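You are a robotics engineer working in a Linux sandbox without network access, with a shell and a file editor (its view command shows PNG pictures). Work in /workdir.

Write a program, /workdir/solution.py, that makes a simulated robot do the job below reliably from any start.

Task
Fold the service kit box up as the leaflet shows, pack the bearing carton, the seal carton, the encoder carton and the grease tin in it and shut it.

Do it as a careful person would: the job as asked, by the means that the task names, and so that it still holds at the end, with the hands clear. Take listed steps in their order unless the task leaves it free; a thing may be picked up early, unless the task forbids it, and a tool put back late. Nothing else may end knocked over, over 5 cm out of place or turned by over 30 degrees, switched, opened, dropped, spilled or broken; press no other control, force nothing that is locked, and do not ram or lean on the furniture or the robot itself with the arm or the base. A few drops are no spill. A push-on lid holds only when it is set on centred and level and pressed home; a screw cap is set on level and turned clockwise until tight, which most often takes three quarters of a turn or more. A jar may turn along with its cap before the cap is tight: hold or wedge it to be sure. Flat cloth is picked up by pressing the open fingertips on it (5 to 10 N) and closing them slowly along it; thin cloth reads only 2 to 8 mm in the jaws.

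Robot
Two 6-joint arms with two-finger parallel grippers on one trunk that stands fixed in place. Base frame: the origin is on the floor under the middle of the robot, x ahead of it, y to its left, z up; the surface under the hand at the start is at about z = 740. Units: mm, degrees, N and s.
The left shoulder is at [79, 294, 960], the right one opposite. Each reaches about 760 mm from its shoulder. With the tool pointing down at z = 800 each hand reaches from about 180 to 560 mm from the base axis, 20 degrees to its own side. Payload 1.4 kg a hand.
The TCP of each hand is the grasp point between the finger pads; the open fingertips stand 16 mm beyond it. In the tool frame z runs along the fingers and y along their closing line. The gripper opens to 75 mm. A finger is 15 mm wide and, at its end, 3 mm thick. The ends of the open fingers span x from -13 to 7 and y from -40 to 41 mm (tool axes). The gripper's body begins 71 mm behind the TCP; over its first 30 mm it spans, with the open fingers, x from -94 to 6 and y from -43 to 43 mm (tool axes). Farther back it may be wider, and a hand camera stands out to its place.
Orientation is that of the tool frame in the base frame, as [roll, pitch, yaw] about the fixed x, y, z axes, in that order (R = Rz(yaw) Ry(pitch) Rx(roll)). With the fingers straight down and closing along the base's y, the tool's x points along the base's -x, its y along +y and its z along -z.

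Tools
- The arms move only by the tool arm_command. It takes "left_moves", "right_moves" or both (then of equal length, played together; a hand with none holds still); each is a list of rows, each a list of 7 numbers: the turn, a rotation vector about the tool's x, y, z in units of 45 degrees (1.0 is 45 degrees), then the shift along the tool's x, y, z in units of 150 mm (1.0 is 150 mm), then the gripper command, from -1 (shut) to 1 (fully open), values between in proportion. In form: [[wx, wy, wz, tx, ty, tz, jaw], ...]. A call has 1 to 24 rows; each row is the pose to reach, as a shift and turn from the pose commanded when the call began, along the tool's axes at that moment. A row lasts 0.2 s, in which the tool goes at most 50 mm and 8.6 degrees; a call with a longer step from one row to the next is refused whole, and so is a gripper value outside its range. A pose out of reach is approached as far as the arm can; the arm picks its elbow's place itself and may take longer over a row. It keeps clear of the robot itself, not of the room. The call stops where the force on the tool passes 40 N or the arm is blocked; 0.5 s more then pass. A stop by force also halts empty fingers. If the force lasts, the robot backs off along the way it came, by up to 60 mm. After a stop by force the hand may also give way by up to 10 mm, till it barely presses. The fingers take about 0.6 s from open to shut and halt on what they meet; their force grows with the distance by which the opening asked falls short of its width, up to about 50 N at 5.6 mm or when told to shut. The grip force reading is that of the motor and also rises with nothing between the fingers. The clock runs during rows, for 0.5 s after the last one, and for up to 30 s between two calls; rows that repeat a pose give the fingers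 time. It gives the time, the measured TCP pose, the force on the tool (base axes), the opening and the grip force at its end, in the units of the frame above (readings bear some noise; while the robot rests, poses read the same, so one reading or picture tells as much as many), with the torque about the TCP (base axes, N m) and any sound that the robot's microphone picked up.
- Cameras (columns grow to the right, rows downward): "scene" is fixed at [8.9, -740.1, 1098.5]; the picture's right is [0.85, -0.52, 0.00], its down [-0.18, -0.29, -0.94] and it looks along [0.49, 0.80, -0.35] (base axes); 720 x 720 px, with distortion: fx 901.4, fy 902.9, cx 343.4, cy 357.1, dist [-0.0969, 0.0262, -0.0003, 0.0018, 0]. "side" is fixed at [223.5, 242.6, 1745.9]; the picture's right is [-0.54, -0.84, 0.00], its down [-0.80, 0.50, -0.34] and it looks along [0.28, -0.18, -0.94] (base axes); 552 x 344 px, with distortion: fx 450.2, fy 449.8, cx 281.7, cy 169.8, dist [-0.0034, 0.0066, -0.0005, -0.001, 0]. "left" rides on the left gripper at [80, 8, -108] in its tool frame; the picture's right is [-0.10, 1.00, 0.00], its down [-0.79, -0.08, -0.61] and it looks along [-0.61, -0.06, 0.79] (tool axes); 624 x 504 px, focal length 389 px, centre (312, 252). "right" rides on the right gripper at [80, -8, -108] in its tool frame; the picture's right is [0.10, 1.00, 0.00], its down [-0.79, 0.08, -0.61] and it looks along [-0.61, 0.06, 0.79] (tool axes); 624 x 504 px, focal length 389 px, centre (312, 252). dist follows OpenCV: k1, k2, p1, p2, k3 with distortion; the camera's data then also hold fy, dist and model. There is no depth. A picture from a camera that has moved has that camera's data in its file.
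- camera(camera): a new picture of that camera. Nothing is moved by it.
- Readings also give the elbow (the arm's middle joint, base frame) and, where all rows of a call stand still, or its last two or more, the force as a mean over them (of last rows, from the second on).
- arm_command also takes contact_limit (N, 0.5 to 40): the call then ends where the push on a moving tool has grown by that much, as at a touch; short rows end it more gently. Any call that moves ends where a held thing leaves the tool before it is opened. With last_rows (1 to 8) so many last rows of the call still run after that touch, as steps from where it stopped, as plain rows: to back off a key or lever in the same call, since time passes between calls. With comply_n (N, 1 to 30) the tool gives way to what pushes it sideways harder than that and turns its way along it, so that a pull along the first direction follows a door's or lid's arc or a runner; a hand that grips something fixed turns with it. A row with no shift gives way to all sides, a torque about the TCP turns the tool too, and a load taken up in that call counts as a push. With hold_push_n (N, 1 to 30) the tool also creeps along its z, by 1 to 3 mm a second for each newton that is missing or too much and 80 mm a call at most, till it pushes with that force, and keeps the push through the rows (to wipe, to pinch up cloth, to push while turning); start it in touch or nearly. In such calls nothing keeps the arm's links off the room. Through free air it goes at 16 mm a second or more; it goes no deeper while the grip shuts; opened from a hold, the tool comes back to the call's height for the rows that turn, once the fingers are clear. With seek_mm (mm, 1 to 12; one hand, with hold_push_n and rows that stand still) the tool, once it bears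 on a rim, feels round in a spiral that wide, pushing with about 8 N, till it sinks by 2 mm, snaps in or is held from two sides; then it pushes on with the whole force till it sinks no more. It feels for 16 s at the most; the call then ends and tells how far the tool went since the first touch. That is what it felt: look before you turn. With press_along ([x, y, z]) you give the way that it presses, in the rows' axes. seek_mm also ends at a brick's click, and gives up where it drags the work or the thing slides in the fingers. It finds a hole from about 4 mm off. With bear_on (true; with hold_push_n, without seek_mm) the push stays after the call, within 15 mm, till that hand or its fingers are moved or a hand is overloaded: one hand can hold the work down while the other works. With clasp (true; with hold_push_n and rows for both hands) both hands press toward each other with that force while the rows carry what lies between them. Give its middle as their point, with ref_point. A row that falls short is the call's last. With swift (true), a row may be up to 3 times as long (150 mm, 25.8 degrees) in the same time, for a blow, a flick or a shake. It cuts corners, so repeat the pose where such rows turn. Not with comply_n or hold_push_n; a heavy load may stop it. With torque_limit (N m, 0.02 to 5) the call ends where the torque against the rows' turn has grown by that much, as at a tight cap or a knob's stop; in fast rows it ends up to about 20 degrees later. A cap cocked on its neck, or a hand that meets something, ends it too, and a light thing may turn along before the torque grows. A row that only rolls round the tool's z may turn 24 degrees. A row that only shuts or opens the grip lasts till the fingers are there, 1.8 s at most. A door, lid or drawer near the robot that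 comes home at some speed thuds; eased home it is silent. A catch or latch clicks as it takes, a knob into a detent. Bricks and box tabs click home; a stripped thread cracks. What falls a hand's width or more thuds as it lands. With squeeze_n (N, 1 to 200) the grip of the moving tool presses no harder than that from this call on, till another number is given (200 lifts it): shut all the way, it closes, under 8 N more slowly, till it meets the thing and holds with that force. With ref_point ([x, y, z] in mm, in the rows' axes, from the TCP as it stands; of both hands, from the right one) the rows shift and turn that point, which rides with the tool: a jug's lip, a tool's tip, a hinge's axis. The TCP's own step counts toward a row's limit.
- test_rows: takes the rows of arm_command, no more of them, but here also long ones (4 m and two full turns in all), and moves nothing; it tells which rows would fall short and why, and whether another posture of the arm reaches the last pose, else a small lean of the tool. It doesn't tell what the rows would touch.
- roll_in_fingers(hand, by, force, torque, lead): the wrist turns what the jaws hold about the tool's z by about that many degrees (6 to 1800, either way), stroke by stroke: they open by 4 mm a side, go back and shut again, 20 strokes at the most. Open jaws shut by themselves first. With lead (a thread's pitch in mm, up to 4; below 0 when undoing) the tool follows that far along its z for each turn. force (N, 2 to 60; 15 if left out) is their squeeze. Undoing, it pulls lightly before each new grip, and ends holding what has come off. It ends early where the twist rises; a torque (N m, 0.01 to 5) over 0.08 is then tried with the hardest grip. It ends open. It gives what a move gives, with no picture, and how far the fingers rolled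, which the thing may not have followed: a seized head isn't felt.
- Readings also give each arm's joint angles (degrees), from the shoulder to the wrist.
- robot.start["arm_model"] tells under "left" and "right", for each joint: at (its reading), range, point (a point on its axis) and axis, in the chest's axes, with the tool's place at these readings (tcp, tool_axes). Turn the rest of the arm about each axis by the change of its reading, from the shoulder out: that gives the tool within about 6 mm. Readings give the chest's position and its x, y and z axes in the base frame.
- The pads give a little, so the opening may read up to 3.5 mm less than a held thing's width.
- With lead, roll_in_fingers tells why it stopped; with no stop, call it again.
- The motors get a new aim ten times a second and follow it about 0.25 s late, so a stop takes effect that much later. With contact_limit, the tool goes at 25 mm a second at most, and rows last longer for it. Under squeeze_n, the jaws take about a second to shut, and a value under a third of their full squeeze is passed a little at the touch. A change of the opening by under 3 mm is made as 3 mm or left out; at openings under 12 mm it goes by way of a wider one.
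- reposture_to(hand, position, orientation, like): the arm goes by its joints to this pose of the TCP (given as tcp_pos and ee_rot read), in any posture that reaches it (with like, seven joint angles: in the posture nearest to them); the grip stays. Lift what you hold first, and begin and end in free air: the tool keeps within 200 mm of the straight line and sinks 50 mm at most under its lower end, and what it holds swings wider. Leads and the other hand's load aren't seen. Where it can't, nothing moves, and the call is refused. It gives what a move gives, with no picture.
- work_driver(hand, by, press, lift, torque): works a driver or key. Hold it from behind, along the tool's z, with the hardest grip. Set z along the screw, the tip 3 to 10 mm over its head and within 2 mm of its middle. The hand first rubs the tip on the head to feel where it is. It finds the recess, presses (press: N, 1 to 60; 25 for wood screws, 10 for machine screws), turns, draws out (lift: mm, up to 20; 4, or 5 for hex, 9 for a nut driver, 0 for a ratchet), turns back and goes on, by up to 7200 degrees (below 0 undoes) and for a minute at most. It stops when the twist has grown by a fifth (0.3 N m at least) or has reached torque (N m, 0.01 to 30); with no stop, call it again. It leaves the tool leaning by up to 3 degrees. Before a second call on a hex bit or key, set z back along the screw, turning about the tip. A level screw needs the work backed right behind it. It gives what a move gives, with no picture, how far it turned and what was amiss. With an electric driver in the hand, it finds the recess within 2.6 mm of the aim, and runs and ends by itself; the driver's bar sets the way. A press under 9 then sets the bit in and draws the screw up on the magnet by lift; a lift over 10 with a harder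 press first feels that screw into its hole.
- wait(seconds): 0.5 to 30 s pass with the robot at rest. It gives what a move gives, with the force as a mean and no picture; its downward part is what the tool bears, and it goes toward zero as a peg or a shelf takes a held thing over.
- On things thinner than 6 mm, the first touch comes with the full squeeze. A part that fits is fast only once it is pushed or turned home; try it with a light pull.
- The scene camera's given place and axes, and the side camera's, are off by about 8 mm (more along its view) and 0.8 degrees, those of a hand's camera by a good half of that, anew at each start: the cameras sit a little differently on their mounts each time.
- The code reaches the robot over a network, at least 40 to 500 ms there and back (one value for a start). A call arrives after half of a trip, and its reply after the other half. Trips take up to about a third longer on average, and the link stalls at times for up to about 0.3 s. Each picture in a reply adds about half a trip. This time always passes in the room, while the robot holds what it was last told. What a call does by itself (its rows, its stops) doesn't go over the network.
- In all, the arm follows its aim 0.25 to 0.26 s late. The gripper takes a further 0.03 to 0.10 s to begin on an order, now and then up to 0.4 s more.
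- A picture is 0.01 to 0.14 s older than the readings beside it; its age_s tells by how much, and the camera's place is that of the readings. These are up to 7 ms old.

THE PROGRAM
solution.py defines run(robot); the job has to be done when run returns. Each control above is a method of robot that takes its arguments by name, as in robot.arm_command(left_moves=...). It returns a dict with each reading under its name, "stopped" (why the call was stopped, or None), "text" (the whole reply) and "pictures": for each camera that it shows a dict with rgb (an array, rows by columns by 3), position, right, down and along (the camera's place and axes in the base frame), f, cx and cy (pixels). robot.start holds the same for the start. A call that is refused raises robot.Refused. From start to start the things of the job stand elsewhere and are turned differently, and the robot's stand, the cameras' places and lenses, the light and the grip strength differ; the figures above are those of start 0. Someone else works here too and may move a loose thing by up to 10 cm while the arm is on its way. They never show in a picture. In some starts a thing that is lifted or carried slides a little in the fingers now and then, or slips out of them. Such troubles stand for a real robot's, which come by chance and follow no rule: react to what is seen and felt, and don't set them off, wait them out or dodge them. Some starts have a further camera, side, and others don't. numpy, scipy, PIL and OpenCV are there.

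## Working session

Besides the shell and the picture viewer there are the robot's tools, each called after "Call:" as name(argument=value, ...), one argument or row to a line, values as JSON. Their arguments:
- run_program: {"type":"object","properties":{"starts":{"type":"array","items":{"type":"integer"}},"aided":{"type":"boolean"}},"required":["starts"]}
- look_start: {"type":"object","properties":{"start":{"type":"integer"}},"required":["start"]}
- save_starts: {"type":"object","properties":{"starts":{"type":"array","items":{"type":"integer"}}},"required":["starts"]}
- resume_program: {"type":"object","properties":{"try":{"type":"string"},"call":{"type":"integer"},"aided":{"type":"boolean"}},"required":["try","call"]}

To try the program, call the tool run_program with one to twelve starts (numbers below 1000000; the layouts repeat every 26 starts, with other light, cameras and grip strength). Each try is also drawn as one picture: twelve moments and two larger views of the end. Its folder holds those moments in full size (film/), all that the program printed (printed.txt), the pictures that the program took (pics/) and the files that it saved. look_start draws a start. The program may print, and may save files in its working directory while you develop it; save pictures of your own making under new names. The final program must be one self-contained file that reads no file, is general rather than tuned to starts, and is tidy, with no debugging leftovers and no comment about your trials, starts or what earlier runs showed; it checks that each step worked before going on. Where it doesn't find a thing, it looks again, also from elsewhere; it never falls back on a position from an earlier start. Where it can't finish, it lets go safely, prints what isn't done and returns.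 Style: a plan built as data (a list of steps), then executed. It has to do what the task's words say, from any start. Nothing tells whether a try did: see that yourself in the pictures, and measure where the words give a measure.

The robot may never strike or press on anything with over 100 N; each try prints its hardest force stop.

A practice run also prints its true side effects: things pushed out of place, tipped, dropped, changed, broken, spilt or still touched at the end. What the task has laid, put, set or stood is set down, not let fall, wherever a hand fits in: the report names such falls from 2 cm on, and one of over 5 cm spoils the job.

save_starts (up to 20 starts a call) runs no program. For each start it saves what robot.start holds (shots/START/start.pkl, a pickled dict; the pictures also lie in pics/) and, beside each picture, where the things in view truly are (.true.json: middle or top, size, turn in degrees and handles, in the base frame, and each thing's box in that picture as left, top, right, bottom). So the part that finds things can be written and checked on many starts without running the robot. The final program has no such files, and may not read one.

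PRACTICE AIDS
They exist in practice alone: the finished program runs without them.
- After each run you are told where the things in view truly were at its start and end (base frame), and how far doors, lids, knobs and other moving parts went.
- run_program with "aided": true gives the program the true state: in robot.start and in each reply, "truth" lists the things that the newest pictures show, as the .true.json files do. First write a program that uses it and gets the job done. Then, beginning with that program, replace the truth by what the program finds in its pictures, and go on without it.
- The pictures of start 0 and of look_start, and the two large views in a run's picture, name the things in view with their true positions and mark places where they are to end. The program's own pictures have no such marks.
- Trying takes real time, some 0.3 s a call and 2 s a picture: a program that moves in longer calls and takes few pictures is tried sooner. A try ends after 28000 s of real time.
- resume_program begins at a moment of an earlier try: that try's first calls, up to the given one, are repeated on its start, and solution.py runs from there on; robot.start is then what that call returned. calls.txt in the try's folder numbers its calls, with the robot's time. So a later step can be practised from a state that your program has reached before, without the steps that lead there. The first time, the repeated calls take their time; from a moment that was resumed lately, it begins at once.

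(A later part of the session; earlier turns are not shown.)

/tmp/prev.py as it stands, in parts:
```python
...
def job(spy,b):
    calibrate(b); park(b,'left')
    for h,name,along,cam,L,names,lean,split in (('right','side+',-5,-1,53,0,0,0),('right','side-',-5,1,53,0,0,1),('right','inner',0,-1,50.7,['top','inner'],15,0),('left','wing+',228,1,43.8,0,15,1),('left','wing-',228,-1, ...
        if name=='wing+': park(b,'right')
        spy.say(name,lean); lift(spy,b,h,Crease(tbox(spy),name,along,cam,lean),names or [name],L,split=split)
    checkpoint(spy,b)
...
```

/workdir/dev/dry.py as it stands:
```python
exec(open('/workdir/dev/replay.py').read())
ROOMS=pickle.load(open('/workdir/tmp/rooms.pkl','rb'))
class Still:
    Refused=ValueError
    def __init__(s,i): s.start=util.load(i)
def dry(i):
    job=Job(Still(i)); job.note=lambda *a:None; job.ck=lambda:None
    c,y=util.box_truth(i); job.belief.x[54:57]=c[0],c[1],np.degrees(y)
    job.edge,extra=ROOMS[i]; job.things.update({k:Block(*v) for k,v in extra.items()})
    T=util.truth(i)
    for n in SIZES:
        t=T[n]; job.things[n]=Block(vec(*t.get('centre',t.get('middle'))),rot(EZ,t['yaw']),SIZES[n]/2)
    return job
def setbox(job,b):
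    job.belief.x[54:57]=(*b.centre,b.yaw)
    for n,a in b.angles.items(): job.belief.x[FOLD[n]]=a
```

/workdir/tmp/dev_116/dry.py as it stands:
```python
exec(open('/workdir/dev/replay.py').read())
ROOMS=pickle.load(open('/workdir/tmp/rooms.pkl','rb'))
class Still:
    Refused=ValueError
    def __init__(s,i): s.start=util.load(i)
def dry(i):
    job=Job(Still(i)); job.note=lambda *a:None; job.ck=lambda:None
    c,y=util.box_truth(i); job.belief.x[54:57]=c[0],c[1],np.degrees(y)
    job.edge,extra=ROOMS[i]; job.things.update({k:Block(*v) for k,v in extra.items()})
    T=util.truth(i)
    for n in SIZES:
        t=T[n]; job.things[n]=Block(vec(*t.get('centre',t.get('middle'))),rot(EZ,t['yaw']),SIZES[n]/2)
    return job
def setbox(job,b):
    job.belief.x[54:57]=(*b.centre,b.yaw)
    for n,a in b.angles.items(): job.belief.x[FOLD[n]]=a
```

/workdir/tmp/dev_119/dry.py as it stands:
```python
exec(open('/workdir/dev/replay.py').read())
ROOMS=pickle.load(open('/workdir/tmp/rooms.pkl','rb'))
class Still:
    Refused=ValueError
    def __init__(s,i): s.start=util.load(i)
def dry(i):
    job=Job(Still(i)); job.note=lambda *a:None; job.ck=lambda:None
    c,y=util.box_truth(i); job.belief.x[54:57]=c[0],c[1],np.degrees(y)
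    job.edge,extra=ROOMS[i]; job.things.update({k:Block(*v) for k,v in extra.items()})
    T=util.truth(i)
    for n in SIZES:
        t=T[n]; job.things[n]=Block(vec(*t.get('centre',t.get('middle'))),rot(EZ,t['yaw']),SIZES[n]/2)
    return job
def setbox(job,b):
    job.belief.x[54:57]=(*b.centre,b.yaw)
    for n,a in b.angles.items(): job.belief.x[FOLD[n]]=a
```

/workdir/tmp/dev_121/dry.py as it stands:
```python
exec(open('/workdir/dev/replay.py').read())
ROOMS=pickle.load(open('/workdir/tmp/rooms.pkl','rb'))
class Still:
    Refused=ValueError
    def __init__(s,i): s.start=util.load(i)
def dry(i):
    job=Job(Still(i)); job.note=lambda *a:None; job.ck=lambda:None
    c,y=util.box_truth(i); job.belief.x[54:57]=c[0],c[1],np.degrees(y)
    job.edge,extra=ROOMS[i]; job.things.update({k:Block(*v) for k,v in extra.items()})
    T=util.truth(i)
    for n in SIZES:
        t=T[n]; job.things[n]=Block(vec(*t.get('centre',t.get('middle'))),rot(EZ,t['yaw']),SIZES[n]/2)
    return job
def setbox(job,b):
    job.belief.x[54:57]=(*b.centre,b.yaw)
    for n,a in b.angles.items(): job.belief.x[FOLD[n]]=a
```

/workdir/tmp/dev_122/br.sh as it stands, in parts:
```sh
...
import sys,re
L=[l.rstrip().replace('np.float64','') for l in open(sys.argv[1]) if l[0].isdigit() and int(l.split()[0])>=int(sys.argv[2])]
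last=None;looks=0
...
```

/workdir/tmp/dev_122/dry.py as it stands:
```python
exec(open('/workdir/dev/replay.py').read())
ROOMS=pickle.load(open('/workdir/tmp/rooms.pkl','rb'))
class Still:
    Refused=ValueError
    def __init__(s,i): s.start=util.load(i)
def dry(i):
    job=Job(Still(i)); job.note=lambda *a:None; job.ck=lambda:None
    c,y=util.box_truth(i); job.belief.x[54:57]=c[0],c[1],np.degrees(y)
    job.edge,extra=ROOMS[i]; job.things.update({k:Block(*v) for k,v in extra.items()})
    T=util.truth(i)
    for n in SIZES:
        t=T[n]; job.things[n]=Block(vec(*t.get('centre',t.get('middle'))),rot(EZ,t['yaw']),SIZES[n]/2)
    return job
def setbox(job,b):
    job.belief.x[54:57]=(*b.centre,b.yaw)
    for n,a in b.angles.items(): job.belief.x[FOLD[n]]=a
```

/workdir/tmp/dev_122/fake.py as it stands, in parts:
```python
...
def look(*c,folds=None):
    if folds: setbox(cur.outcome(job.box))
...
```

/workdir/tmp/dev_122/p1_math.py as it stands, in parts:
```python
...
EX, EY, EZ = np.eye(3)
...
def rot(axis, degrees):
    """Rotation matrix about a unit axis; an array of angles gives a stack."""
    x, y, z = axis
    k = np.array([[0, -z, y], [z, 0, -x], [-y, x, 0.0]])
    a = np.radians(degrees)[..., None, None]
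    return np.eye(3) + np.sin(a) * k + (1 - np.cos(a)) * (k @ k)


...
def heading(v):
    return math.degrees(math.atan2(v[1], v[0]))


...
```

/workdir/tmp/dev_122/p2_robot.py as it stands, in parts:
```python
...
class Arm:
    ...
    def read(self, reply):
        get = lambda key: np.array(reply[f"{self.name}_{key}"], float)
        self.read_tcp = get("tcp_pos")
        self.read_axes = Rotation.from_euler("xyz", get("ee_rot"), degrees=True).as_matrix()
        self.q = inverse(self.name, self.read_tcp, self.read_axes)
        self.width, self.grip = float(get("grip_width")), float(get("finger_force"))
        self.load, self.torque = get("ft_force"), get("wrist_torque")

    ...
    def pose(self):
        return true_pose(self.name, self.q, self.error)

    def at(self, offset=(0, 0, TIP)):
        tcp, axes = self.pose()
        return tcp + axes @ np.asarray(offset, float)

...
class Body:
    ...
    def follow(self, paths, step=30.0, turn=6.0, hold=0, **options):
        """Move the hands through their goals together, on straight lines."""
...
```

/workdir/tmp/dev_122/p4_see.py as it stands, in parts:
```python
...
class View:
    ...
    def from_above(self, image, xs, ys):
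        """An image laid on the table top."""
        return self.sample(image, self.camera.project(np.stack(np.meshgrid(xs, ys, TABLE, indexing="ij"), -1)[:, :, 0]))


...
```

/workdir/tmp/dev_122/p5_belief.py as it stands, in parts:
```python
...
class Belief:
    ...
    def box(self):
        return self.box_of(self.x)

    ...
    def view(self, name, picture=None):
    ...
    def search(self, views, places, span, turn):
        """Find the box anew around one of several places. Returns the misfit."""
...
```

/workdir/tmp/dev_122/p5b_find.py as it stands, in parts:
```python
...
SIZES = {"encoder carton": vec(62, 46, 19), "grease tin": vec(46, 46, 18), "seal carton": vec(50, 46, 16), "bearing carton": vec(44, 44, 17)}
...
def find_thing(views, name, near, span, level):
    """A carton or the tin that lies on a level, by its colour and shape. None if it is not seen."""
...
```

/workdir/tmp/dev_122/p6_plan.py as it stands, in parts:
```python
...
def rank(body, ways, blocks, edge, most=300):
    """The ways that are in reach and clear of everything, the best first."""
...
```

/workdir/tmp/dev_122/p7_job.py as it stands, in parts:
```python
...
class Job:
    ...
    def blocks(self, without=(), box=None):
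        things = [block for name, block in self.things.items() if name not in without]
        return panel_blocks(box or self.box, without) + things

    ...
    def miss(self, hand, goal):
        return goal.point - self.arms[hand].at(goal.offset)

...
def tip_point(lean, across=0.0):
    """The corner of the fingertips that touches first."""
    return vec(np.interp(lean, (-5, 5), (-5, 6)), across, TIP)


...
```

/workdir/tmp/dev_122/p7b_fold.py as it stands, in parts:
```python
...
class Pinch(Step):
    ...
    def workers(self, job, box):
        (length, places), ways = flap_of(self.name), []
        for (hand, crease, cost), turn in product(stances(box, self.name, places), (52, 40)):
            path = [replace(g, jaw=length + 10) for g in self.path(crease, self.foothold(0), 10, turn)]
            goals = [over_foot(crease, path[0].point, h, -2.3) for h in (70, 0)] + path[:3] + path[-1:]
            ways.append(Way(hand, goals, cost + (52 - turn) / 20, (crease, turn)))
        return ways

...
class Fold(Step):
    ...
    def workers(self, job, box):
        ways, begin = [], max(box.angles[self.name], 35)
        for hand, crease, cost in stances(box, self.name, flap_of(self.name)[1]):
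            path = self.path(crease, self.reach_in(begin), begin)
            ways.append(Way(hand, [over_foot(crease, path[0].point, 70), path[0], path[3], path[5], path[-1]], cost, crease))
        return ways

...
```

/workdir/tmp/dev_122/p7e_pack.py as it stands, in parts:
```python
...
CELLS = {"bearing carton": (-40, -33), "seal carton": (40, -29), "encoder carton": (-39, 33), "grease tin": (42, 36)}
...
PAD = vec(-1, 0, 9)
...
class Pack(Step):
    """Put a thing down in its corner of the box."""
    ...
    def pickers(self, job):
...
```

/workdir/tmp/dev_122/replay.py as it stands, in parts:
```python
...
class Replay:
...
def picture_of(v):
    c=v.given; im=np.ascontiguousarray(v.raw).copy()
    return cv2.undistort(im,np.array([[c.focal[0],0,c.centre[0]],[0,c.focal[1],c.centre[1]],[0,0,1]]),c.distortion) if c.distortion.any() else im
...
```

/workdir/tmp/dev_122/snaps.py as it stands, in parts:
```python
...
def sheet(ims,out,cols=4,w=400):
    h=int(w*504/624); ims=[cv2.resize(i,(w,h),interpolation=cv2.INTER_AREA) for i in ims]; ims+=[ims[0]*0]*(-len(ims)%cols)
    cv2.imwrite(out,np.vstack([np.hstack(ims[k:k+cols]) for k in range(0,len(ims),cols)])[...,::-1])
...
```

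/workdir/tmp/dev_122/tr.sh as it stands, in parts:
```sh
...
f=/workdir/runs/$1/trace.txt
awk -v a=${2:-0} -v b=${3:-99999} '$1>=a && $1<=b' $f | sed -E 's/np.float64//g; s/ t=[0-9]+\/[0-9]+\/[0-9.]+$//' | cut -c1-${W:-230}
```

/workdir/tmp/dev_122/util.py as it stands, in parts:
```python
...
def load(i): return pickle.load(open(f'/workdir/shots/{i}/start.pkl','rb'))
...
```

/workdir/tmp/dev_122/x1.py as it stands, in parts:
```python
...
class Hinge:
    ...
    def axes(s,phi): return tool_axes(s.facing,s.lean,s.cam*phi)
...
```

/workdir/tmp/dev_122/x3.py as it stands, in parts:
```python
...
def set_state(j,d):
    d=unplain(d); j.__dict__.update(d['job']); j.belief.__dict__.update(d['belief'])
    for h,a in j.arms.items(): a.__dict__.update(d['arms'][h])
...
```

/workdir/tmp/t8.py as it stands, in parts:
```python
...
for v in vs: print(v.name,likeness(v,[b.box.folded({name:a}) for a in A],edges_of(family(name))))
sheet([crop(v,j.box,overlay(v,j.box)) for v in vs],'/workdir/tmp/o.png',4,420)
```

```bash
cd /workdir; cat > tmp/d3.py <<'E'
exec(open('/workdir/tmp/d2.py').read().split("if __name__")[0])
R=Replay('122_start41'); job=R.job(); job.note=print
k=max(int(f.split('_')[-1][:-4]) for f in glob.glob(R.dir+'/look_*.pkl') if int(f.split('_')[-1][:-4])<1131)
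set_state(job,pickle.load(open(f'{R.dir}/look_{k}.pkl','rb'))[0])
print(k,job.edge,job.box.centre,job.box.yaw,{n:(t.centre.round(),round(heading(t.axes[:,0]))) for n,t in job.things.items()})
s=Pack('encoder carton')
for what,ways,wo in(('pick',s.pickers(job),[s.name]),('place',s.workers(job,job.box),CELLS)):
    r=rank(job.body,ways,job.blocks(wo),job.edge); print(what,len(ways),[(w.hand,w.detail,round(w.cost,1)) for w in r[:6]])
    r=rank(job.body,ways,job.blocks(wo),0); print(' no edge',[(w.hand,w.detail,round(w.cost,1)) for w in r[:6]])
E
python3 tmp/d3.py | sed 's/np.float64//g'
```

```text
1122 346.0 [428.7  -0.3] 14.708627578973575 {'leaflet': (array([884., 124., 839.]), -12), 'encoder carton': (array([351., 415., 750.]), 53), 'grease tin': (array([514., 483., 749.]), 0), 'seal carton': (array([471., -17., 751.]), -75), 'bearing carton': (array([404., -43., 752.]), -72)}
pick 72 []
 no edge [('left', (180, 0, (46.0)), (0.1)), ('left', (180, 15, (46.0)), (0.2)), ('left', (180, 30, (46.0)), (0.5)), ('left', (180, 40, (46.0)), (0.7)), ('left', (180, -20, (46.0)), (1.0)), ('left', (180, 48, (46.0)), (1.0))]
place 48 [('left', (180, 0), (2.1)), ('right', (180, 15), (2.3)), ('left', (180, 15), (2.3)), ('right', (180, 0), (2.4)), ('right', (180, 30), (2.8)), ('left', (180, 30), (2.8))]
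 no edge [('left', (90, 15), (1.5)), ('right', (270, 15), (1.5)), ('left', (90, 0), (1.6)), ('left', (90, 30), (1.9)), ('right', (270, 30), (1.9)), ('left', (180, 0), (2.0))]
```

```bash
cd /workdir; grep -h -o "edge [0-9.]*" runs/122_start36/trace.txt runs/122_start41/trace.txt; cat > tmp/d4.py <<'E'
exec(open('/workdir/dev/dry.py').read())
for i in range(26):
    job=dry(i); views=[job.belief.view(n,p) for n,p in util.load(i)['pictures'].items() if n in('side','scene')]
    out=[]
    for y0 in(-480,-240,0,240):
        xs, ys = np.arange(120.0, 480, 2), np.arange(y0, y0+241.0, 8)
        table, grey = (sum(view.from_above(view.kinds[kind], xs, ys).sum(1) for view in views) for kind in ("table", "grey"))
        out.append(xs[np.cumsum(table / (table + grey + 1) - 0.35).argmin()])
    print(i,job.edge,out,[(n[0],*t.centre[:2].round()) for n,t in job.things.items() if t.centre[0]<job.edge+70])
E
python3 tmp/d4.py | sed 's/np.float64//g; s/[()]//g; s/\.0//g'; python3 - <<'E'
import glob,re
rows=[]
for f in sorted(glob.glob('/workdir/runs/12[12]_start*/trace.txt')):
    for l in open(f):
        if l.split()[1:2]==['look'] and 'LOST' not in l:
            m=re.search(r'\[(\(\d+, \d+\)(, )?)+\]',l); ag=eval(m[0]); d=re.search(r' d\((\S+),(\S+),(\S+)\)',l)
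            w=max(b/(a+b+40) for a,b in ag); tot=sum(b for a,b in ag)/(sum(a+b for a,b in ag)+15)
            errs=[x for x in re.findall(r'(\S+=-?\d+\([+-]\d\d\))',l) if x[:2] not in('to','in')]
            rows.append((w,tot,f.split('/')[3],l.split()[0],ag,d and d[3],errs))
import numpy as np
W=np.array([r[0] for r in rows]); print(len(W),[(t,int((W>t).sum())) for t in(.05,.1,.15,.2,.25,.3)])
for r in sorted(rows,key=lambda r:-r[0])[:40]: print('%.2f %.2f'%r[:2],*r[2:])
E
```

```text
edge 248.0
edge 346.0
0 299.6052657266912 [302, 302, 302, 304] []
1 200.10101968423533 [194, 194, 418, 190] []
2 300.77551942080555 [310, 310, 478, 308] []
3 201.4261335048203 [202, 478, 242, 202] ['b', 249, -349]
4 251.44375189774553 [266, 448, 478, 478] []
5 251306539333174 [242, 478, 240, 238] []
6 201.38828040268584 [208, 190, 190, 192] []
7 250.6502334631545 [246, 454, 306, 300] []
8 251.80145044757103 [236, 470, 394, 244] []
9 198.59895205205106 [194, 192, 476, 188] []
10 250.6500021548763 [248, 478, 248, 246] ['s', 285, -174]
11 251.54236035748073 [238, 238, 478, 234] []
12 202.7490293251787 [202, 206, 478, 204] []
13 298.22008061556585 [304, 302, 478, 320] []
14 300.3127195201493 [292, 478, 288, 288] []
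15 348.5801288419337 [354, 358, 478, 354] ['e', 402, 362]
16 250.37618490567957 [246, 244, 478, 240] ['b', 314, -314]
17 2051840640556156 [194, 478, 478, 198] ['g', 265, 311]
18 252.68891095477034 [256, 478, 252, 252] []
19 249.41640770716305 [244, 478, 478, 250] []
20 299.10401862568574 [324, 478, 306, 308] []
21 347.57043897923427 [346, 478, 340, 338] []
22 2012359909538205 [200, 198, 436, 202] ['e', 249, 346]
23 249.2887269726894 [240, 238, 428, 234] []
24 249.2990781423254 [246, 246, 478, 260] []
25 302372385703686 [292, 290, 478, 288] []
2837 [(0.05, 492), (0.1, 293), (0.15, 194), (0.2, 139), (0.25, 102), (0.3, 74)]
0.65 0.16 122_start36 1073 [(13, 98), (323, 30), (410, 22)] 0.9 ['ba=85(+11)', 'w+=20(+36)']
0.64 0.11 122_start27 899 [(0, 72), (420, 2), (318, 22)] 0.3 []
0.63 0.07 121_start7 848 [(0, 68), (427, 0), (504, 0)] 0.4 []
0.63 0.25 122_start36 1075 [(14, 91), (332, 27)] 0.7 ['w+=20(+36)']
0.62 0.08 121_start6 864 [(0, 65), (99, 1), (613, 0)] 0.4 []
0.62 0.23 122_start36 1090 [(12, 84), (341, 23)] 0.7 ['w+=16(+40)']
0.62 0.22 122_start36 773 [(0, 64), (123, 0), (234, 39)] 0.1 ['w+=63(+21)']
0.61 0.07 122_start26 944 [(0, 63), (305, 0), (607, 3)] -0.0 []
0.56 0.09 122_start27 911 [(0, 51), (203, 0), (486, 17)] 0.1 []
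0.56 0.13 122_start36 1032 [(22, 79), (263, 24), (512, 22)] 0.4 ['w+=34(+23)']
0.55 0.23 121_start20 873 [(74, 142), (73, 1), (344, 6)] 0.1 []
0.55 0.08 121_start7 1008 [(0, 49), (253, 25), (597, 0)] -0.7 []
0.55 0.21 122_start27 275 [(15, 66), (194, 40), (177, 0)] -0.7 []
0.54 0.06 121_start20 886 [(0, 47), (314, 6), (585, 1)] 0.2 []
0.53 0.21 121_start6 876 [(0, 46), (73, 0), (109, 5)] 0.4 []
0.53 0.10 121_start7 861 [(0, 45), (156, 1), (244, 0)] 0.6 []
0.53 0.05 122_start41 924 [(0, 45), (350, 0), (456, 0)] 0.8 []
0.52 0.25 122_start40 471 [(40, 86), (216, 2)] -0.6 []
0.52 0.09 122_start45 913 [(0, 43), (209, 2), (351, 11)] 0.2 []
0.51 0.05 122_start27 1034 [(0, 42), (377, 3), (576, 11)] -0.2 []
0.51 0.05 121_start23 918 [(0, 41), (212, 1), (620, 1)] 0.4 []
0.50 0.25 121_start7 200 [(27, 37), (94, 134), (394, 1)] 0.8 ['s+=66(+16)']
0.50 0.04 122_start49 904 [(0, 40), (368, 0), (466, 0)] 0.5 []
0.49 0.18 122_start36 662 [(33, 26), (83, 118), (507, 0)] -2.8 ['w+=63(+22)']
0.48 0.22 121_start6 688 [(27, 63), (212, 9)] 0.5 ['w+=32(+10)']
0.48 0.06 122_start27 968 [(0, 37), (557, 16), (521, 11)] 0.1 []
0.48 0.12 121_start20 827 [(24, 59), (459, 9)] -0.2 ['fl=68(+13)']
0.47 0.07 122_start45 901 [(0, 36), (395, 18), (480, 8)] 0.7 []
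0.47 0.04 122_start47 1019 [(0, 35), (148, 0), (585, 0)] 0.2 []
0.47 0.23 122_start27 152 [(22, 54), (127, 88), (354, 11)] -1.8 ['s-=63(+20)']
0.45 0.23 122_start28 451 [(141, 147), (46, 0), (297, 1)] -1.0 []
0.44 0.04 122_start28 770 [(0, 32), (295, 0), (402, 0)] 0.0 []
0.44 0.25 121_start23 1027 [(48, 69), (155, 3)] 0.0 ['be-=106(-19)']
0.43 0.18 122_start28 499 [(94, 102), (126, 0), (239, 0)] -0.1 []
0.43 0.05 121_start24 951 [(0, 30), (179, 0), (582, 15)] 0.3 []
0.42 0.03 122_start49 768 [(0, 29), (434, 0), (448, 0)] 0.2 []
0.41 0.08 122_start36 1314 [(31, 50), (184, 1), (362, 2)] 0.2 []
0.41 0.13 122_start47 884 [(0, 28), (122, 19), (212, 4)] -0.2 []
0.40 0.08 122_start36 1014 [(32, 49), (239, 15), (406, 0)] 0.6 []
0.40 0.03 121_start18 950 [(0, 27), (325, 1), (506, 1)] 0.0 []
```

```bash
cd /workdir; cat > tmp/t11.py <<'E'
exec(open('/workdir/dev/replay.py').read())
import re
ims=[]
for run in sys.argv[1:]:
    R=Replay(run); L=open(R.dir+'/trace.txt').read().split('\n'); name=None
    looks=sorted(int(f.split('_')[-1][:-4]) for f in glob.glob(R.dir+'/look_*.pkl'))
    for l in L:
        if '== pack' in l: name=' '.join(l.split()[3:5]); hand='left' if "'left'" in l else 'right'; desc=re.sub(r"np.float64|[\[\]'() ]|left|right",'',l[l.index('['):])
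        if '  set ' in l:
            n=int(l.split()[0]); k=max(x for x in looks if x<n); k2=min(x for x in looks if x>=n)
            d,cams,kw,T,n1=pickle.load(open(f'{R.dir}/look_{k}.pkl','rb')); j=R.job(); set_state(j,d); R.n=k
            vs=j.look(hand) if False else [j.belief.view(hand)]; j.belief.follow(vs,{},2); a=j.arms[hand]; pad=a.at(PAD); half=SIZES[name]/2
            lean=np.degrees(np.arccos(-a.pose()[1][2,2]))
            foot=pad[2]-(3.5+(a.pose()[1]@(PAD-tip_point(lean)))[2])
            t=find_thing(vs,name,pad,30,foot)
            T2=None
            for kk in [x for x in looks if x>=n]:
                e=pickle.load(open(f'{R.dir}/look_{kk}.pkl','rb'))[3]
                if name in e and '' in e and abs(e[name]['centre'][2]-755)<8 and np.linalg.norm(np.array(e[name]['centre'][:2])-e['']['centre'][:2])<90: T2=e; break
            tr=None if T2 is None else ((np.array(T2[name]['centre'])-T2['']['centre'])@rot(EZ,j.box.yaw))[:2]-CELLS[name]
            m=re.search(r'\[(.*?)\]',l)[1].split(); miss=(np.array(m,float)@j.box.axes)[:2]
            print(run[4:],n,name[0],hand[0],desc,'inhand',None if t is None else ((t.centre-pad)@j.box.axes)[:2].round(),'setmiss',miss.round(),'true err',None if tr is None else tr.round())
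            if len(ims)<6: ims.append(picture_of(vs[0]))
sheet(ims,'/workdir/tmp/o.png',3,420)
E
python3 tmp/t11.py 122_start47 122_start40 122_start39 122_start28 122_start45 122_start49 122_start30 122_start27 2>&1 | tail -40
```

```text
start47 919 b r ,180,15,44.0,0.0,,270,15,1.3 inhand [1. 0.] setmiss [-7. -2.] true err [-7. -5.]
start47 956 s r ,180,15,46.0,0.0,,270,15,1.3 inhand None setmiss [-2.  0.] true err [-1.  3.]
start47 980 e l ,180,40,46.0,0.0,,180,30,2.7 inhand None setmiss [-5.  4.] true err [-7.  5.]
start47 1004 g l ,195,15,46.0,0.0,,90,15,2.0 inhand None setmiss [-3.  3.] true err [-2. -1.]
start40 883 b r ,180,30,44.0,0.0,,90,30,3.8 inhand None setmiss [-3.  1.] true err [-3. -0.]
start40 919 b r ,0,0,44.0,0.0,,270,0,1.5 inhand [ 1. -8.] setmiss [-4.  3.] true err [-4. -7.]
start40 978 s r ,180,48,46.0,0.0,,270,30,1.7 inhand None setmiss [-7. -4.] true err [ -6. -12.]
start40 1002 e l ,180,15,46.0,0.0,,90,15,1.7 inhand [ 1. -1.] setmiss [-2.  3.] true err [-1.  1.]
start40 1027 g l ,165,30,46.0,0.0,,180,30,2.7 inhand None setmiss [-1.  4.] true err [3. 3.]
start39 930 b r ,270,30,44.0,0.0,,270,30,2.8 inhand None setmiss [-3. -4.] true err [-2. -1.]
start39 965 b l ,180,30,44.0,0.0,,90,30,1.8 inhand None setmiss [-3.  5.] true err [-2. 19.]
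start39 1026 s r ,180,40,46.0,0.0,,270,40,2.8 inhand None setmiss [-2. -1.] true err [-0. -4.]
start39 1060 s l ,105,40,50.0,0.0,,90,40,3.0 inhand None setmiss [-5.  4.] true err [-5. 13.]
start39 1084 e l ,180,15,46.0,0.0,,90,15,1.6 inhand [-1.  0.] setmiss [0. 1.] true err [0. 1.]
start39 1108 g l ,135,30,46.0,0.0,,90,30,2.4 inhand None setmiss [-3.  1.] true err [-4. -2.]
start28 802 b r ,180,30,44.0,0.0,,270,30,1.9 inhand None setmiss [-3. -1.] true err [-1. -2.]
start28 838 b l ,180,30,44.0,0.0,,90,30,1.8 inhand None setmiss [-4.  5.] true err [-5. 21.]
start28 876 s r ,180,30,46.0,0.0,,270,30,1.5 inhand None setmiss [-4. -2.] true err [-3. -5.]
start28 900 e l ,180,15,46.0,0.0,,90,15,1.7 inhand [3. 0.] setmiss [1. 1.] true err [0. 0.]
start28 922 g l ,165,30,46.0,0.0,,90,15,1.6 inhand None setmiss [-4.  4.] true err [-4.  5.]
start45 933 b r ,180,0,44.0,0.0,,270,0,1.4 inhand [ 2. -1.] setmiss [-4.  0.] true err [-5.  2.]
start45 970 s r ,270,15,50.0,0.0,,270,15,1.1 inhand [-1. -3.] setmiss [-1.  0.] true err [-1. -2.]
start45 994 e l ,180,30,46.0,0.0,,180,30,2.2 inhand None setmiss [-3.  5.] true err [-0.  3.]
start45 1031 g l ,120,15,46.0,0.0,,90,15,1.5 inhand None setmiss [-3.  4.] true err [-2.  1.]
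start49 801 b r ,270,0,44.0,0.0,,270,0,1.4 inhand [-1.  1.] setmiss [-4. -1.] true err [-3. -2.]
start49 825 s r ,90,30,50.0,0.0,,270,30,1.7 inhand None setmiss [-5. -2.] true err [-3. -3.]
start49 851 e l ,180,15,46.0,0.0,,90,15,2.6 inhand [3. 3.] setmiss [-4.  1.] true err [-2.  1.]
start49 888 g l ,195,30,46.0,0.0,,90,15,1.9 inhand None setmiss [-3.  4.] true err [-4.  2.]
start30 789 b r ,270,30,44.0,0.0,,90,30,1.9 inhand None setmiss [1. 3.] true err [-1.  2.]
start30 812 s r ,90,30,50.0,0.0,,90,30,1.8 inhand None setmiss [4. 3.] true err [3. 2.]
start30 848 e l ,180,30,46.0,0.0,,0,30,2.0 inhand None setmiss [ 5. -3.] true err [ 5. -4.]
start30 871 g l ,195,30,46.0,0.0,,270,30,2.4 inhand None setmiss [ 4. -4.] true err [ 4. -5.]
start27 931 b r ,180,0,44.0,0.0,,270,0,1.3 inhand [2. 4.] setmiss [-5.  0.] true err [-6.  3.]
start27 954 s r ,270,0,50.0,0.0,,270,0,1.5 inhand [-1.  2.] setmiss [-5.  0.] true err [-5.  1.]
start27 980 e l ,180,30,46.0,0.0,,90,30,3.1 inhand None setmiss [-2.  5.] true err [-1.  3.]
start27 1018 g l ,150,0,46.0,0.0,,90,15,2.2 inhand None setmiss [-5.  4.] true err [-3.  2.]
```

View /workdir/tmp/o.png

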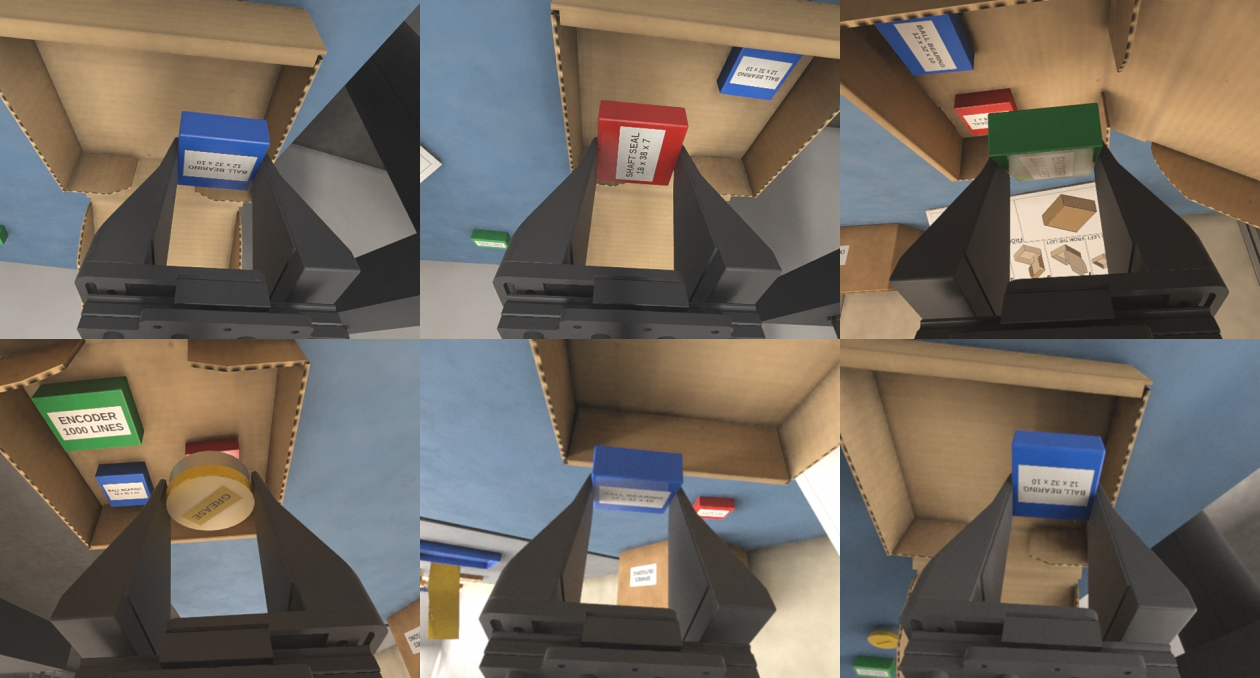

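```bash
cd /workdir; for s in 26 30 45; do grep -B3 "passed its limit" runs/122_start$s/trace.txt | grep -v TROUBLE | cut -c1-130; done; for s in 47 39 45 49 26 28 40 30 27; do grep " look " runs/122_start$s/trace.txt | grep "ba,li\|  fl \| fl " | tail -3 | sed -E 's/ box.* (ba=\S+ li=\S+).*/ \1/' | tr '\n' '|' | cut -c1-260; echo; done; python3 tmp/t10.py 122_start47 122_start39 122_start45 122_start49 122_start26 122_start28 122_start40 122_start30 122_start27 | awk '{ if (NF<4) printf "\n%s: ",$1; else printf "%s/%s/%s %s, ",$2,$3,$4,$5}'
```

```text
557    at w30.1 out (-13,14) in (-35,-3) ph37 w28 S0 [4, 4, 12] 68mm 14° | [1, 1, 0] lbe=88 lfe=90 iw=100 wt=79 fw=90 ls=89 rfe=90
558    at w25.2 out (-16,12) in (-35,-3) ph37 w24 S0 [5, 3, 12] 69mm 15° | [0, 1, 0] lbe=88 lfe=90 iw=100 wt=79 fw=90 ls=89 rfe=90
559    at w25.2 out (-16,12) in (-35,-3) ph37 w24 S0 [5, 4, 12] 69mm 15° | [1, 1, -1] lbe=88 lfe=90 iw=100 wt=79 fw=90 ls=89 rfe=9
560    ! stopped in row 4 (left hand): the force on the tool passed its limit at 40 N (the readings are from after the stop); the 
560    ! let up left [32. 15. 54.] [0. 1. 1.]
643    touch out (39,-3) in (-18,-0) ph-3 w58 S5 [1, 5, 8] 11mm 1° | [0, 0, -1] rlw=26 rbe=84 rfe=90 fw=90 wt=86 rs=90 lf=66 iw=94
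645    roll out (38,-1) in (-13,-1) ph0 w51 S8 [1, 4, 16] 23mm 2° | [0, 0, -1] rlw=30 rbe=84 rfe=90 fw=90 wt=86 rs=90 lf=66 iw=94 
646    roll out (17,22) in (-6,5) ph36 w29 S13 [-2, 3, 18] 57mm 12° | [0, 1, 0] rlw=75 rbe=84 rfe=90 fw=90 wt=86 rs=90 lf=65 iw=94
647    ! stopped in row 3 (right hand): the force on the tool passed its limit at 40 N (the readings are from after the stop); the
647    ! let up right [-16.  21.  57.] [-2.  0.  4.]
36 look r  [[1, 0, 0]] [(112, 0)] box 403,-71,6 d(-5,-4,-0.4) to=-0(+9) in=11(-11)  t=88/260/0.6
42    touch out (60,-4) in (-6,-1) ph-2 w66 S4 [0, -3, 12] 32mm 5° | [1, 0, 1] iw=11 @408,-69,6
44    roll out (59,-4) in (0,-2) ph-2 w59 S13 [0, -2, 23] 63mm 10° | [0, 0, 0] iw=11 @408,-71,6
45    ! stopped in row 8 (right hand): the force on the tool passed its limit at 40 N (the readings are from after the stop); the 
--
52 look r  [[0, -2, 0]] [(110, 0)] box 402,-70,6 d(-5,-2,0.2) to=0(+8) in=11(-11)  t=110/282/0.4
58    touch out (60,-3) in (-7,-1) ph-2 w67 S4 [0, -3, 12] 32mm 5° | [-1, 0, 0] iw=11 @407,-69,6
60    roll out (59,-4) in (-1,-2) ph-2 w60 S13 [0, -4, 23] 63mm 10° | [0, 0, -2] iw=11 @407,-69,6
61    ! stopped in row 8 (right hand): the force on the tool passed its limit at 40 N (the readings are from after the stop); the 
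1032 look r ba,li [[0, 0, 1]] [(78, 9), (205, 0)] ba=90 li=61|1048 look r ba,li [[-2, -3, 0]] [(113, 10), (206, 1)] ba=88 li=95(-6)|1052 look rl ba,li [[0, -1, 0], [2, 0, 0]] [(121, 10), (119, 0), (237, 0)] ba=88 li=95(-4)|

1136 look r ba,li [[0, 2, 0]] [(78, 0), (351, 0)] ba=90 li=62|1154 look r ba,li [[-4, 0, 0]] [(168, 0), (278, 0)] ba=88(-4) li=94|1158 look rl ba,li [[0, 0, 0], [0, -2, 1]] [(177, 0), (104, 0), (318, 0)] ba=88 li=94|

1061 look r ba,li [[-3, -1, 0]] [(105, 1), (429, 1)] ba=90 li=61|1078 look r ba,li [[-1, -1, 0]] [(166, 0), (403, 1)] ba=88(-6) li=94|1082 look rl ba,li [[0, 0, 0], [2, -1, 1]] [(170, 0), (101, 0), (406, 1)] ba=88 li=94|

917 look r ba,li [[2, 2, 0]] [(72, 4), (358, 0)] ba=90 li=61|935 look r ba,li [[-3, -2, 0]] [(159, 0), (287, 0)] ba=88(+3) li=94(-6)|939 look rl ba,li [[0, 0, 0], [2, -2, 0]] [(176, 0), (110, 0), (315, 0)] ba=88 li=94(-3)|

957 look r ba,li [[-1, 3, 0]] [(93, 0), (366, 0)] ba=90 li=60|975 look r ba,li [[-2, -3, 0]] [(174, 0), (229, 0)] ba=90(+3) li=92(-6)|979 look rl ba,li [[0, 0, 0], [1, -2, 0]] [(190, 0), (111, 0), (235, 0)] ba=90 li=92(-4)|

948 look r ba,li [[0, 1, 0]] [(64, 3), (310, 0)] ba=90 li=61|966 look r ba,li [[-2, -3, 0]] [(140, 6), (199, 0)] ba=88 li=95(-4)|970 look rl ba,li [[0, -1, 0], [1, 0, 1]] [(154, 9), (86, 0), (229, 0)] ba=88 li=95(-3)|

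1055 look r ba,li [[-1, 1, 0]] [(81, 3), (192, 2)] ba=90(+3) li=62(-4)|1072 look r ba,li [[-1, -3, 0]] [(159, 0), (192, 2)] ba=88 li=94(-4)|1076 look rl ba,li [[0, -1, 0], [1, -3, 0]] [(171, 0), (127, 0), (195, 0)] ba=88 li=94(-3)|

899 look l ba,li [[0, 1, 0]] [(43, 0), (319, 2)] ba=90(+4) li=61(-6)|917 look l ba,li [[2, -4, 0]] [(83, 0), (429, 1)] ba=88(+8) li=95(-11)|921 look lr ba,li [[0, -1, 0], [-1, -1, 0]] [(108, 0), (97, 1), (458, 20)] ba=88 li=95(-3)|

1047 look r ba,li [[-2, 3, -1]] [(68, 5), (211, 0)] ba=90(-3) li=61(+4)|1064 look r ba,li [[-1, -2, 0]] [(165, 0), (214, 0)] ba=88(-3) li=94|1068 look rl ba,li [[0, 0, 0], [2, -1, 1]] [(181, 0), (132, 0), (245, 0)] ba=88 li=94|


122_start47: 92/59/68 r49, 90/63/72 r29, 90/64/98 r25, 89/65/118 r31, 89/64/128 r36, 90/63/128 r37, 90/62/124 r46, 90/69/122 r37, 
122_start39: 91/61/69 r49, 90/65/70 r24, 90/66/89 r20, 85/72/100 r22, 85/71/119 r33, 86/71/119 r32, 87/69/119 r40, 90/67/119 r42, 
122_start45: 91/60/66 r49, 90/62/78 r32, 90/63/94 r27, 87/67/111 r30, 87/67/124 r32, 87/67/123 r35, 88/67/121 r39, 90/67/119 r41, 
122_start49: 92/59/60 r49, 90/62/74 r31, 90/63/93 r28, 85/71/101 r24, 85/71/114 r28, 85/71/116 r29, 86/70/115 r37, 87/70/114 r40, 
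122_start26: 91/59/65 r49, 90/62/70 r26, 90/64/86 r18, 85/72/93 r12, 85/72/103 r18, 85/71/107 r27, 86/71/112 r35, 88/71/113 r38, 
122_start28: 88/63/66 r51, 90/61/76 r36, 90/62/95 r30, 85/68/110 r29, 85/67/120 r34, 85/66/121 r41, 87/67/119 r44, 89/68/116 r44, 
122_start40: 94/58/61 r48, 90/64/70 r28, 89/66/89 r26, 86/73/96 r16, 86/73/108 r23, 85/72/107 r29, 86/72/110 r37, 87/72/112 r40, 
122_start30: 95/55/65 r46, 90/62/72 r31, 90/62/91 r27, 85/69/108 r26, 85/69/120 r28, 85/68/120 r35, 87/68/120 r39, 90/66/117 r46, 
122_start27: 87/65/60 r53, 90/62/76 r36, 90/63/95 r32, 85/70/105 r29, 85/70/116 r33, 85/70/116 r35, 86/70/115 r40, 88/70/114 r41, 
```

```bash
cd /workdir; for s in 27 45 47 40; do echo $s; bash dev/br.sh 122_start$s | sed -E 's/\{[0-9]+ ! (let up|stopped in row [0-9]+ \((left|right) hand\): the held)[^}]*\}//g; s/ (to|in)=\S+//g; s/\([LR],[^>]*->//; s/ +/ /g' | cut -c1-110 | awk '{printf "%s; ", $0}' | sed -E 's/ t=[0-9]+//g; s/ @[-0-9,]+//g' | cut -c1-2200; echo; done
```

```text
27
18 pinch top 0(+7); 34 pinch top -0(+13); 50 pinch side- 4; 66 pinch side- 7; 82 pinch side- 16; 98 pinch side- 23; 114 pinch side- 33; 130 fold side- 63(+20) {154 awkward pinch side+ 20.0 to [ 330. -120.] 0.0} s-=63(+22); 171 pinch side+ 13(-13) LOST@187 {187 TROUBLE pinch side+ Trouble('the box does not look as it should')} 13(+1; 199 pinch side+ 28(-5) s-=62(+21) s+=28(-5); 215 pinch side+ 43(-6) s-=62(+21) s+=43(-6); 232 fold side+ 69(-4) {253 awkward press side- 20.0 to [380. -80.] 15.0} LOST@258 {258 TROUBLE press side- Tro; 286 fold side- 75; 306 press side- 82(-6)/0/0 s-=82(-6); 329 press side- 86(+3)/0/0; 354 press side+ 80/0/0; 377 press side+ 86/0/0; 399 twist front ear- 89/85; 417 twist front ear+ 89/87 {436 awkward twist back ear- 20.0 to [ 380. -120.] 15.0}; 448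 twist back ear- 88(-4)/86 {467 awkward twist back ear+ 7.2 to [380. -40.] 15.0}; 480 twist back ear+ 77/79; 499 twist back ear+ 93/79; 517 curl top 0/1(+37) {535 awkward hoist front 5.2 to [330. 0.] 0.0} s+=87(-7); 548 hoist front 28(-4)/1(+51) s+=87(-5); 567 roll inner {618 awkward pinch wing+ 3.5 to [430. -40.] 30.0}; 631 pinch wing+ 25; 647 pinch wing+ 59; 663 fold wing+ 92(+3) {682 awkward pinch wing- 20.0 to [ 430. -120.] 15.0}; 695 pinch wing- 14; 711 pinch wing- 23; 727 pinch wing- 32; 743 fold wing- 61; 764 fold wing- 90(+4); 785 pinch flap 15(-7) w-=90(+5) fl=15(-7); 802 pinch flap 25(-3) w-=90(+5); 818 pinch flap 33 w-=90(+5); 834 fold flap 63 92 87 w-=90(+6); 863 peel back 15/0 w-=90(+6); 888 raise back 33(-3)/-0 w-=90(+6); 917 pack bearing carton; 940 pack seal carton; 963 pack encoder carton {989 awkward pack grease tin 20.0 to [355. -80.] 0.0}; 1002 pack grease tin; 1023 shut lid 90(-3)/61(+4) 88(-3)/94 88/94 {1068 LEFT []} be-=90(-6) ba=88 li=94; 

45
18 pinch top -0(+9); 34 pinch top {45 ! stopped in row 8 (right hand): the force on the tool passed its limit at 40 N (the reading}; 50 pinch top {61 ! stopped in row 8 (right hand): the force on the tool passed its limit at 40 N (the reading}; 66 pinch side- 13; 82 pinch side- 24; 99 pinch side- 34; 115 fold side- 65 {137 awkward pinch side+ 20.0 to [355. -80.] -30.0}; 150 pinch side+ 21; 167 pinch side+ 39; 184 fold side+ 68; 204 press side- 79/0/0; 226 press side- 81/0/0; 249 press side- 82/0/0; 273 press side+ 80/0/0; 296 press side+ 83/0/0 {318 awkward twist front ear- 20.0 to [405. -40.] 15.0}; 330 twist front ear- 85/82(-3) {349 awkward twist front ear+ 20.0 to [330. -80.] 0.0}; 363 twist front ear+ 89(+3)/83 {381 awkward twist back ear- 20.0 to [355. -40.] -15.0}; 393 twist back ear- 86/81 {412 awkward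 twist back ear+ 7.1 to [330. -80.] 0.0}; 425 twist back ear+ 81/81; 443 twist back ear+ 91/81; 461 curl top 0/0(+36) {479 awkward hoist front 5.9 to [430. -40.] 0.0} fe-=85(+5); 492 hoist front 25(-8)/1(+55) fr=25(-8); 512 hoist front 29/1(+45) fe-=85(+5); 534 roll inner {572 ! stopped in row 4 (right hand): the arm was blocked; the commanded pose is now the measur; 598 pinch wing+ 17; 614 pinch wing+ 36; 630 fold wing+ 67; 649 fold wing+ 93; 669 pinch wing- 20(-3) {685 awkward pinch wing- 20.0 to [480. -80.] 15.0}; 696 pinch wing- 25; 712 pinch wing- 34; 729 fold wing- 66; 749 fold wing- 85; 769 pinch flap 14(-6) fl=14(-6); 786 pinch flap 23(-8) fl=23(-8); 802 pinch flap 28(-6) fl=28(-6); 818 pinch flap 60(-3); 834 fold flap 70(-3) 90 85(-3); 863 peel back 15/0; 889 raise back 33(-6)/-0(+6) be-=89(-6) ba=33(-6) li=-0(+6); 919 pack bearing carton {942 awkward pack seal carton 20.0 to [ 455. -120.] 0.0} be-=89(-6); 955 pack seal carton be-=89(-6); 979 pack encoder carton {1003 awkward pack grease tin 20.0 to [380. -80.] 0.0}; 1018 pack grease tin; 1036 shut lid 90/61 88(-6)/94 88/94 {1082 LEFT []} be-=90(-6) ba=88 li=94; 

47
18 pinch top 1(+7); 34 pinch top -0(+14); 51 pinch flap 12; 67 pinch flap 20; 84 pinch flap 26; 101 pinch flap 34; 118 fold flap 71 {139 awkward pinch side- 20.0 to [ 455. -160.] 45.0} {152 awkward pinch side- 6.1 to [ 455. -; 164 pinch side- 14; 181 pinch side- 20; 197 pinch side- 29; 213 fold side- 53(+3) {233 awkward pinch side+ 20.0 to [455. 80.] 45.0} s-=68(-13); 245 pinch side+ 14 s-=67(-13); 263 pinch side+ 24 s-=67(-13); 280 pinch side+ 35 s-=67(-12); 297 fold side+ 63 s-=66(-9); 319 press side- 79/0/0; 341 press side- 85/0/0; 363 press side+ 79/0/0; 386 press side+ 83/0/0; 408 twist front ear- 89/85 {427 awkward twist front ear+ 20.0 to [ 430.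 -120.] -15.0}; 441 twist front ear+ 88/83 {460 awkward twist back ear- 4.8 to [ 455. -120.] 15.0}; 473 twist back ear- 89(-4)/85 {491 awkward twist back ear+ 20.0 to [430. 120.] 15.0}; 504 twist back ear+ 89/83; 524 curl top 0/1(+43) fe-=89(+5); 543 hoist front 27/1(+43) {562 awkward roll inner 20.0 to [430. 40.] -15.0}; 575 roll inner {611 ! stopped in row 4 (right hand): the arm was blocked; the commanded pose is now the measur; 631 pinch wing+ 19; 648 pinch wing+ 32; 665 fold wing+ 59(+6) w+=59(+6); 687 fold wing+ 90 {707 awkward pinch wing- 20.0 to [555. 0.] 15.0}; 719 pinch wing- 12; 735 pinch wing- 22; 752 pinch wing- 25(-3); 768 pinch wing- 31; 785 fold wing- 68; 806 fold wing- 86 88 88(-3); 834 peel back 18/0; 859 raise back 33/-0 {890 awkward pack bearing carton 20.0 to [480. -40.] 15.0}; 903 pack bearing carton {928 awkward pack seal carton 20.0 to [430. -40.] 0.0}; 941 pack seal carton; 965 pack encoder carton; 989 pack grease tin; 1009 shut lid 90/61 88/95(-6) 88/95(-4) {1052 LEFT []} be-=90(-5) ba=88 li=95(-4); 

40
18 pinch top 1(+8); 35 pinch top 0(+15); 51 pinch side- 13; 68 pinch side- 21(+3); 84 pinch side- 29; 100 fold side- 71 {121 awkward pinch side+ 20.0 to [ 380. -160.] -30.0}; 136 pinch side+ 20; 154 pinch side+ 38; 171 fold side+ 70; 192 press side- 81/0/0; 216 press side- 86(-6)/0/0 s-=86(-6); 238 press side- 90/0/0; 262 press side+ 80/0/0; 284 press side+ 83/0/0 {306 awkward twist front ear- 20.0 to [ 380. -160.] 0.0}; 320 twist front ear- 89/90; 342 twist front ear+ 89/83 {360 awkward twist back ear- 4.9 to [ 430. -120.] 15.0}; 373 twist back ear- 89(-4)/89 {391 awkward twist back ear+ 20.0 to [405. 0.] 15.0}; 403 twist back ear+ 88(-5)/83 be+=88(-5); 422 curl top 0/1(+43) be+=88(-5); 440 hoist front 24(-4)/1(+51) {458 awkward roll inner 8.2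 to [380. -80.] 0.0} be+=88(-5); 471 roll inner {518 awkward pinch wing+ 20.0 to [555. -80.] 45.0}; 533 pinch wing+ 22 be-=89(-5); 549 pinch wing+ 40 be-=89(-5); 565 fold wing+ 70 be-=89(-6); 586 fold wing+ 95(-5) {606 awkward pinch wing- 3.7 to [555. -40.] 30.0} be-=88(-6) w+=95(-5); 619 pinch wing- 15 be-=88(-6); 636 pinch wing- 24 be-=88(-6); 652 pinch wing- 29 be-=88(-6); 669 fold wing- 75 be-=88(-6); 689 fold wing- 92(+3) be-=88(-6); 709 pinch flap 17(-7) be-=88(-6) fl=17(-7); 725 pinch flap 25 be-=88(-6); 741 pinch flap 32 be-=88(-6); 757 fold flap 62(+5) 87 88; 786 peel back 12/0; 813 raise back 33/-0; 844 pack bearing carton {853 TROUBLE pack bearing carton Trouble('stopped in row 3 (right hand): the held thin; 869 pack bearing carton {892 awkward pack bearing carton 20.0 to [505. -80.] 30.0}; 905 pack bearing carton {950 awkward pack seal carton 20.0 to [455. -80.] 0.0}; 963 pack seal carton; 987 pack encoder carton; 1011 pack grease tin; 1032 shut lid 90(+3)/62(-4) 88/94(-4) 88/94(-3) {1076 LEFT []} ba=88 li=94(-3); 
```

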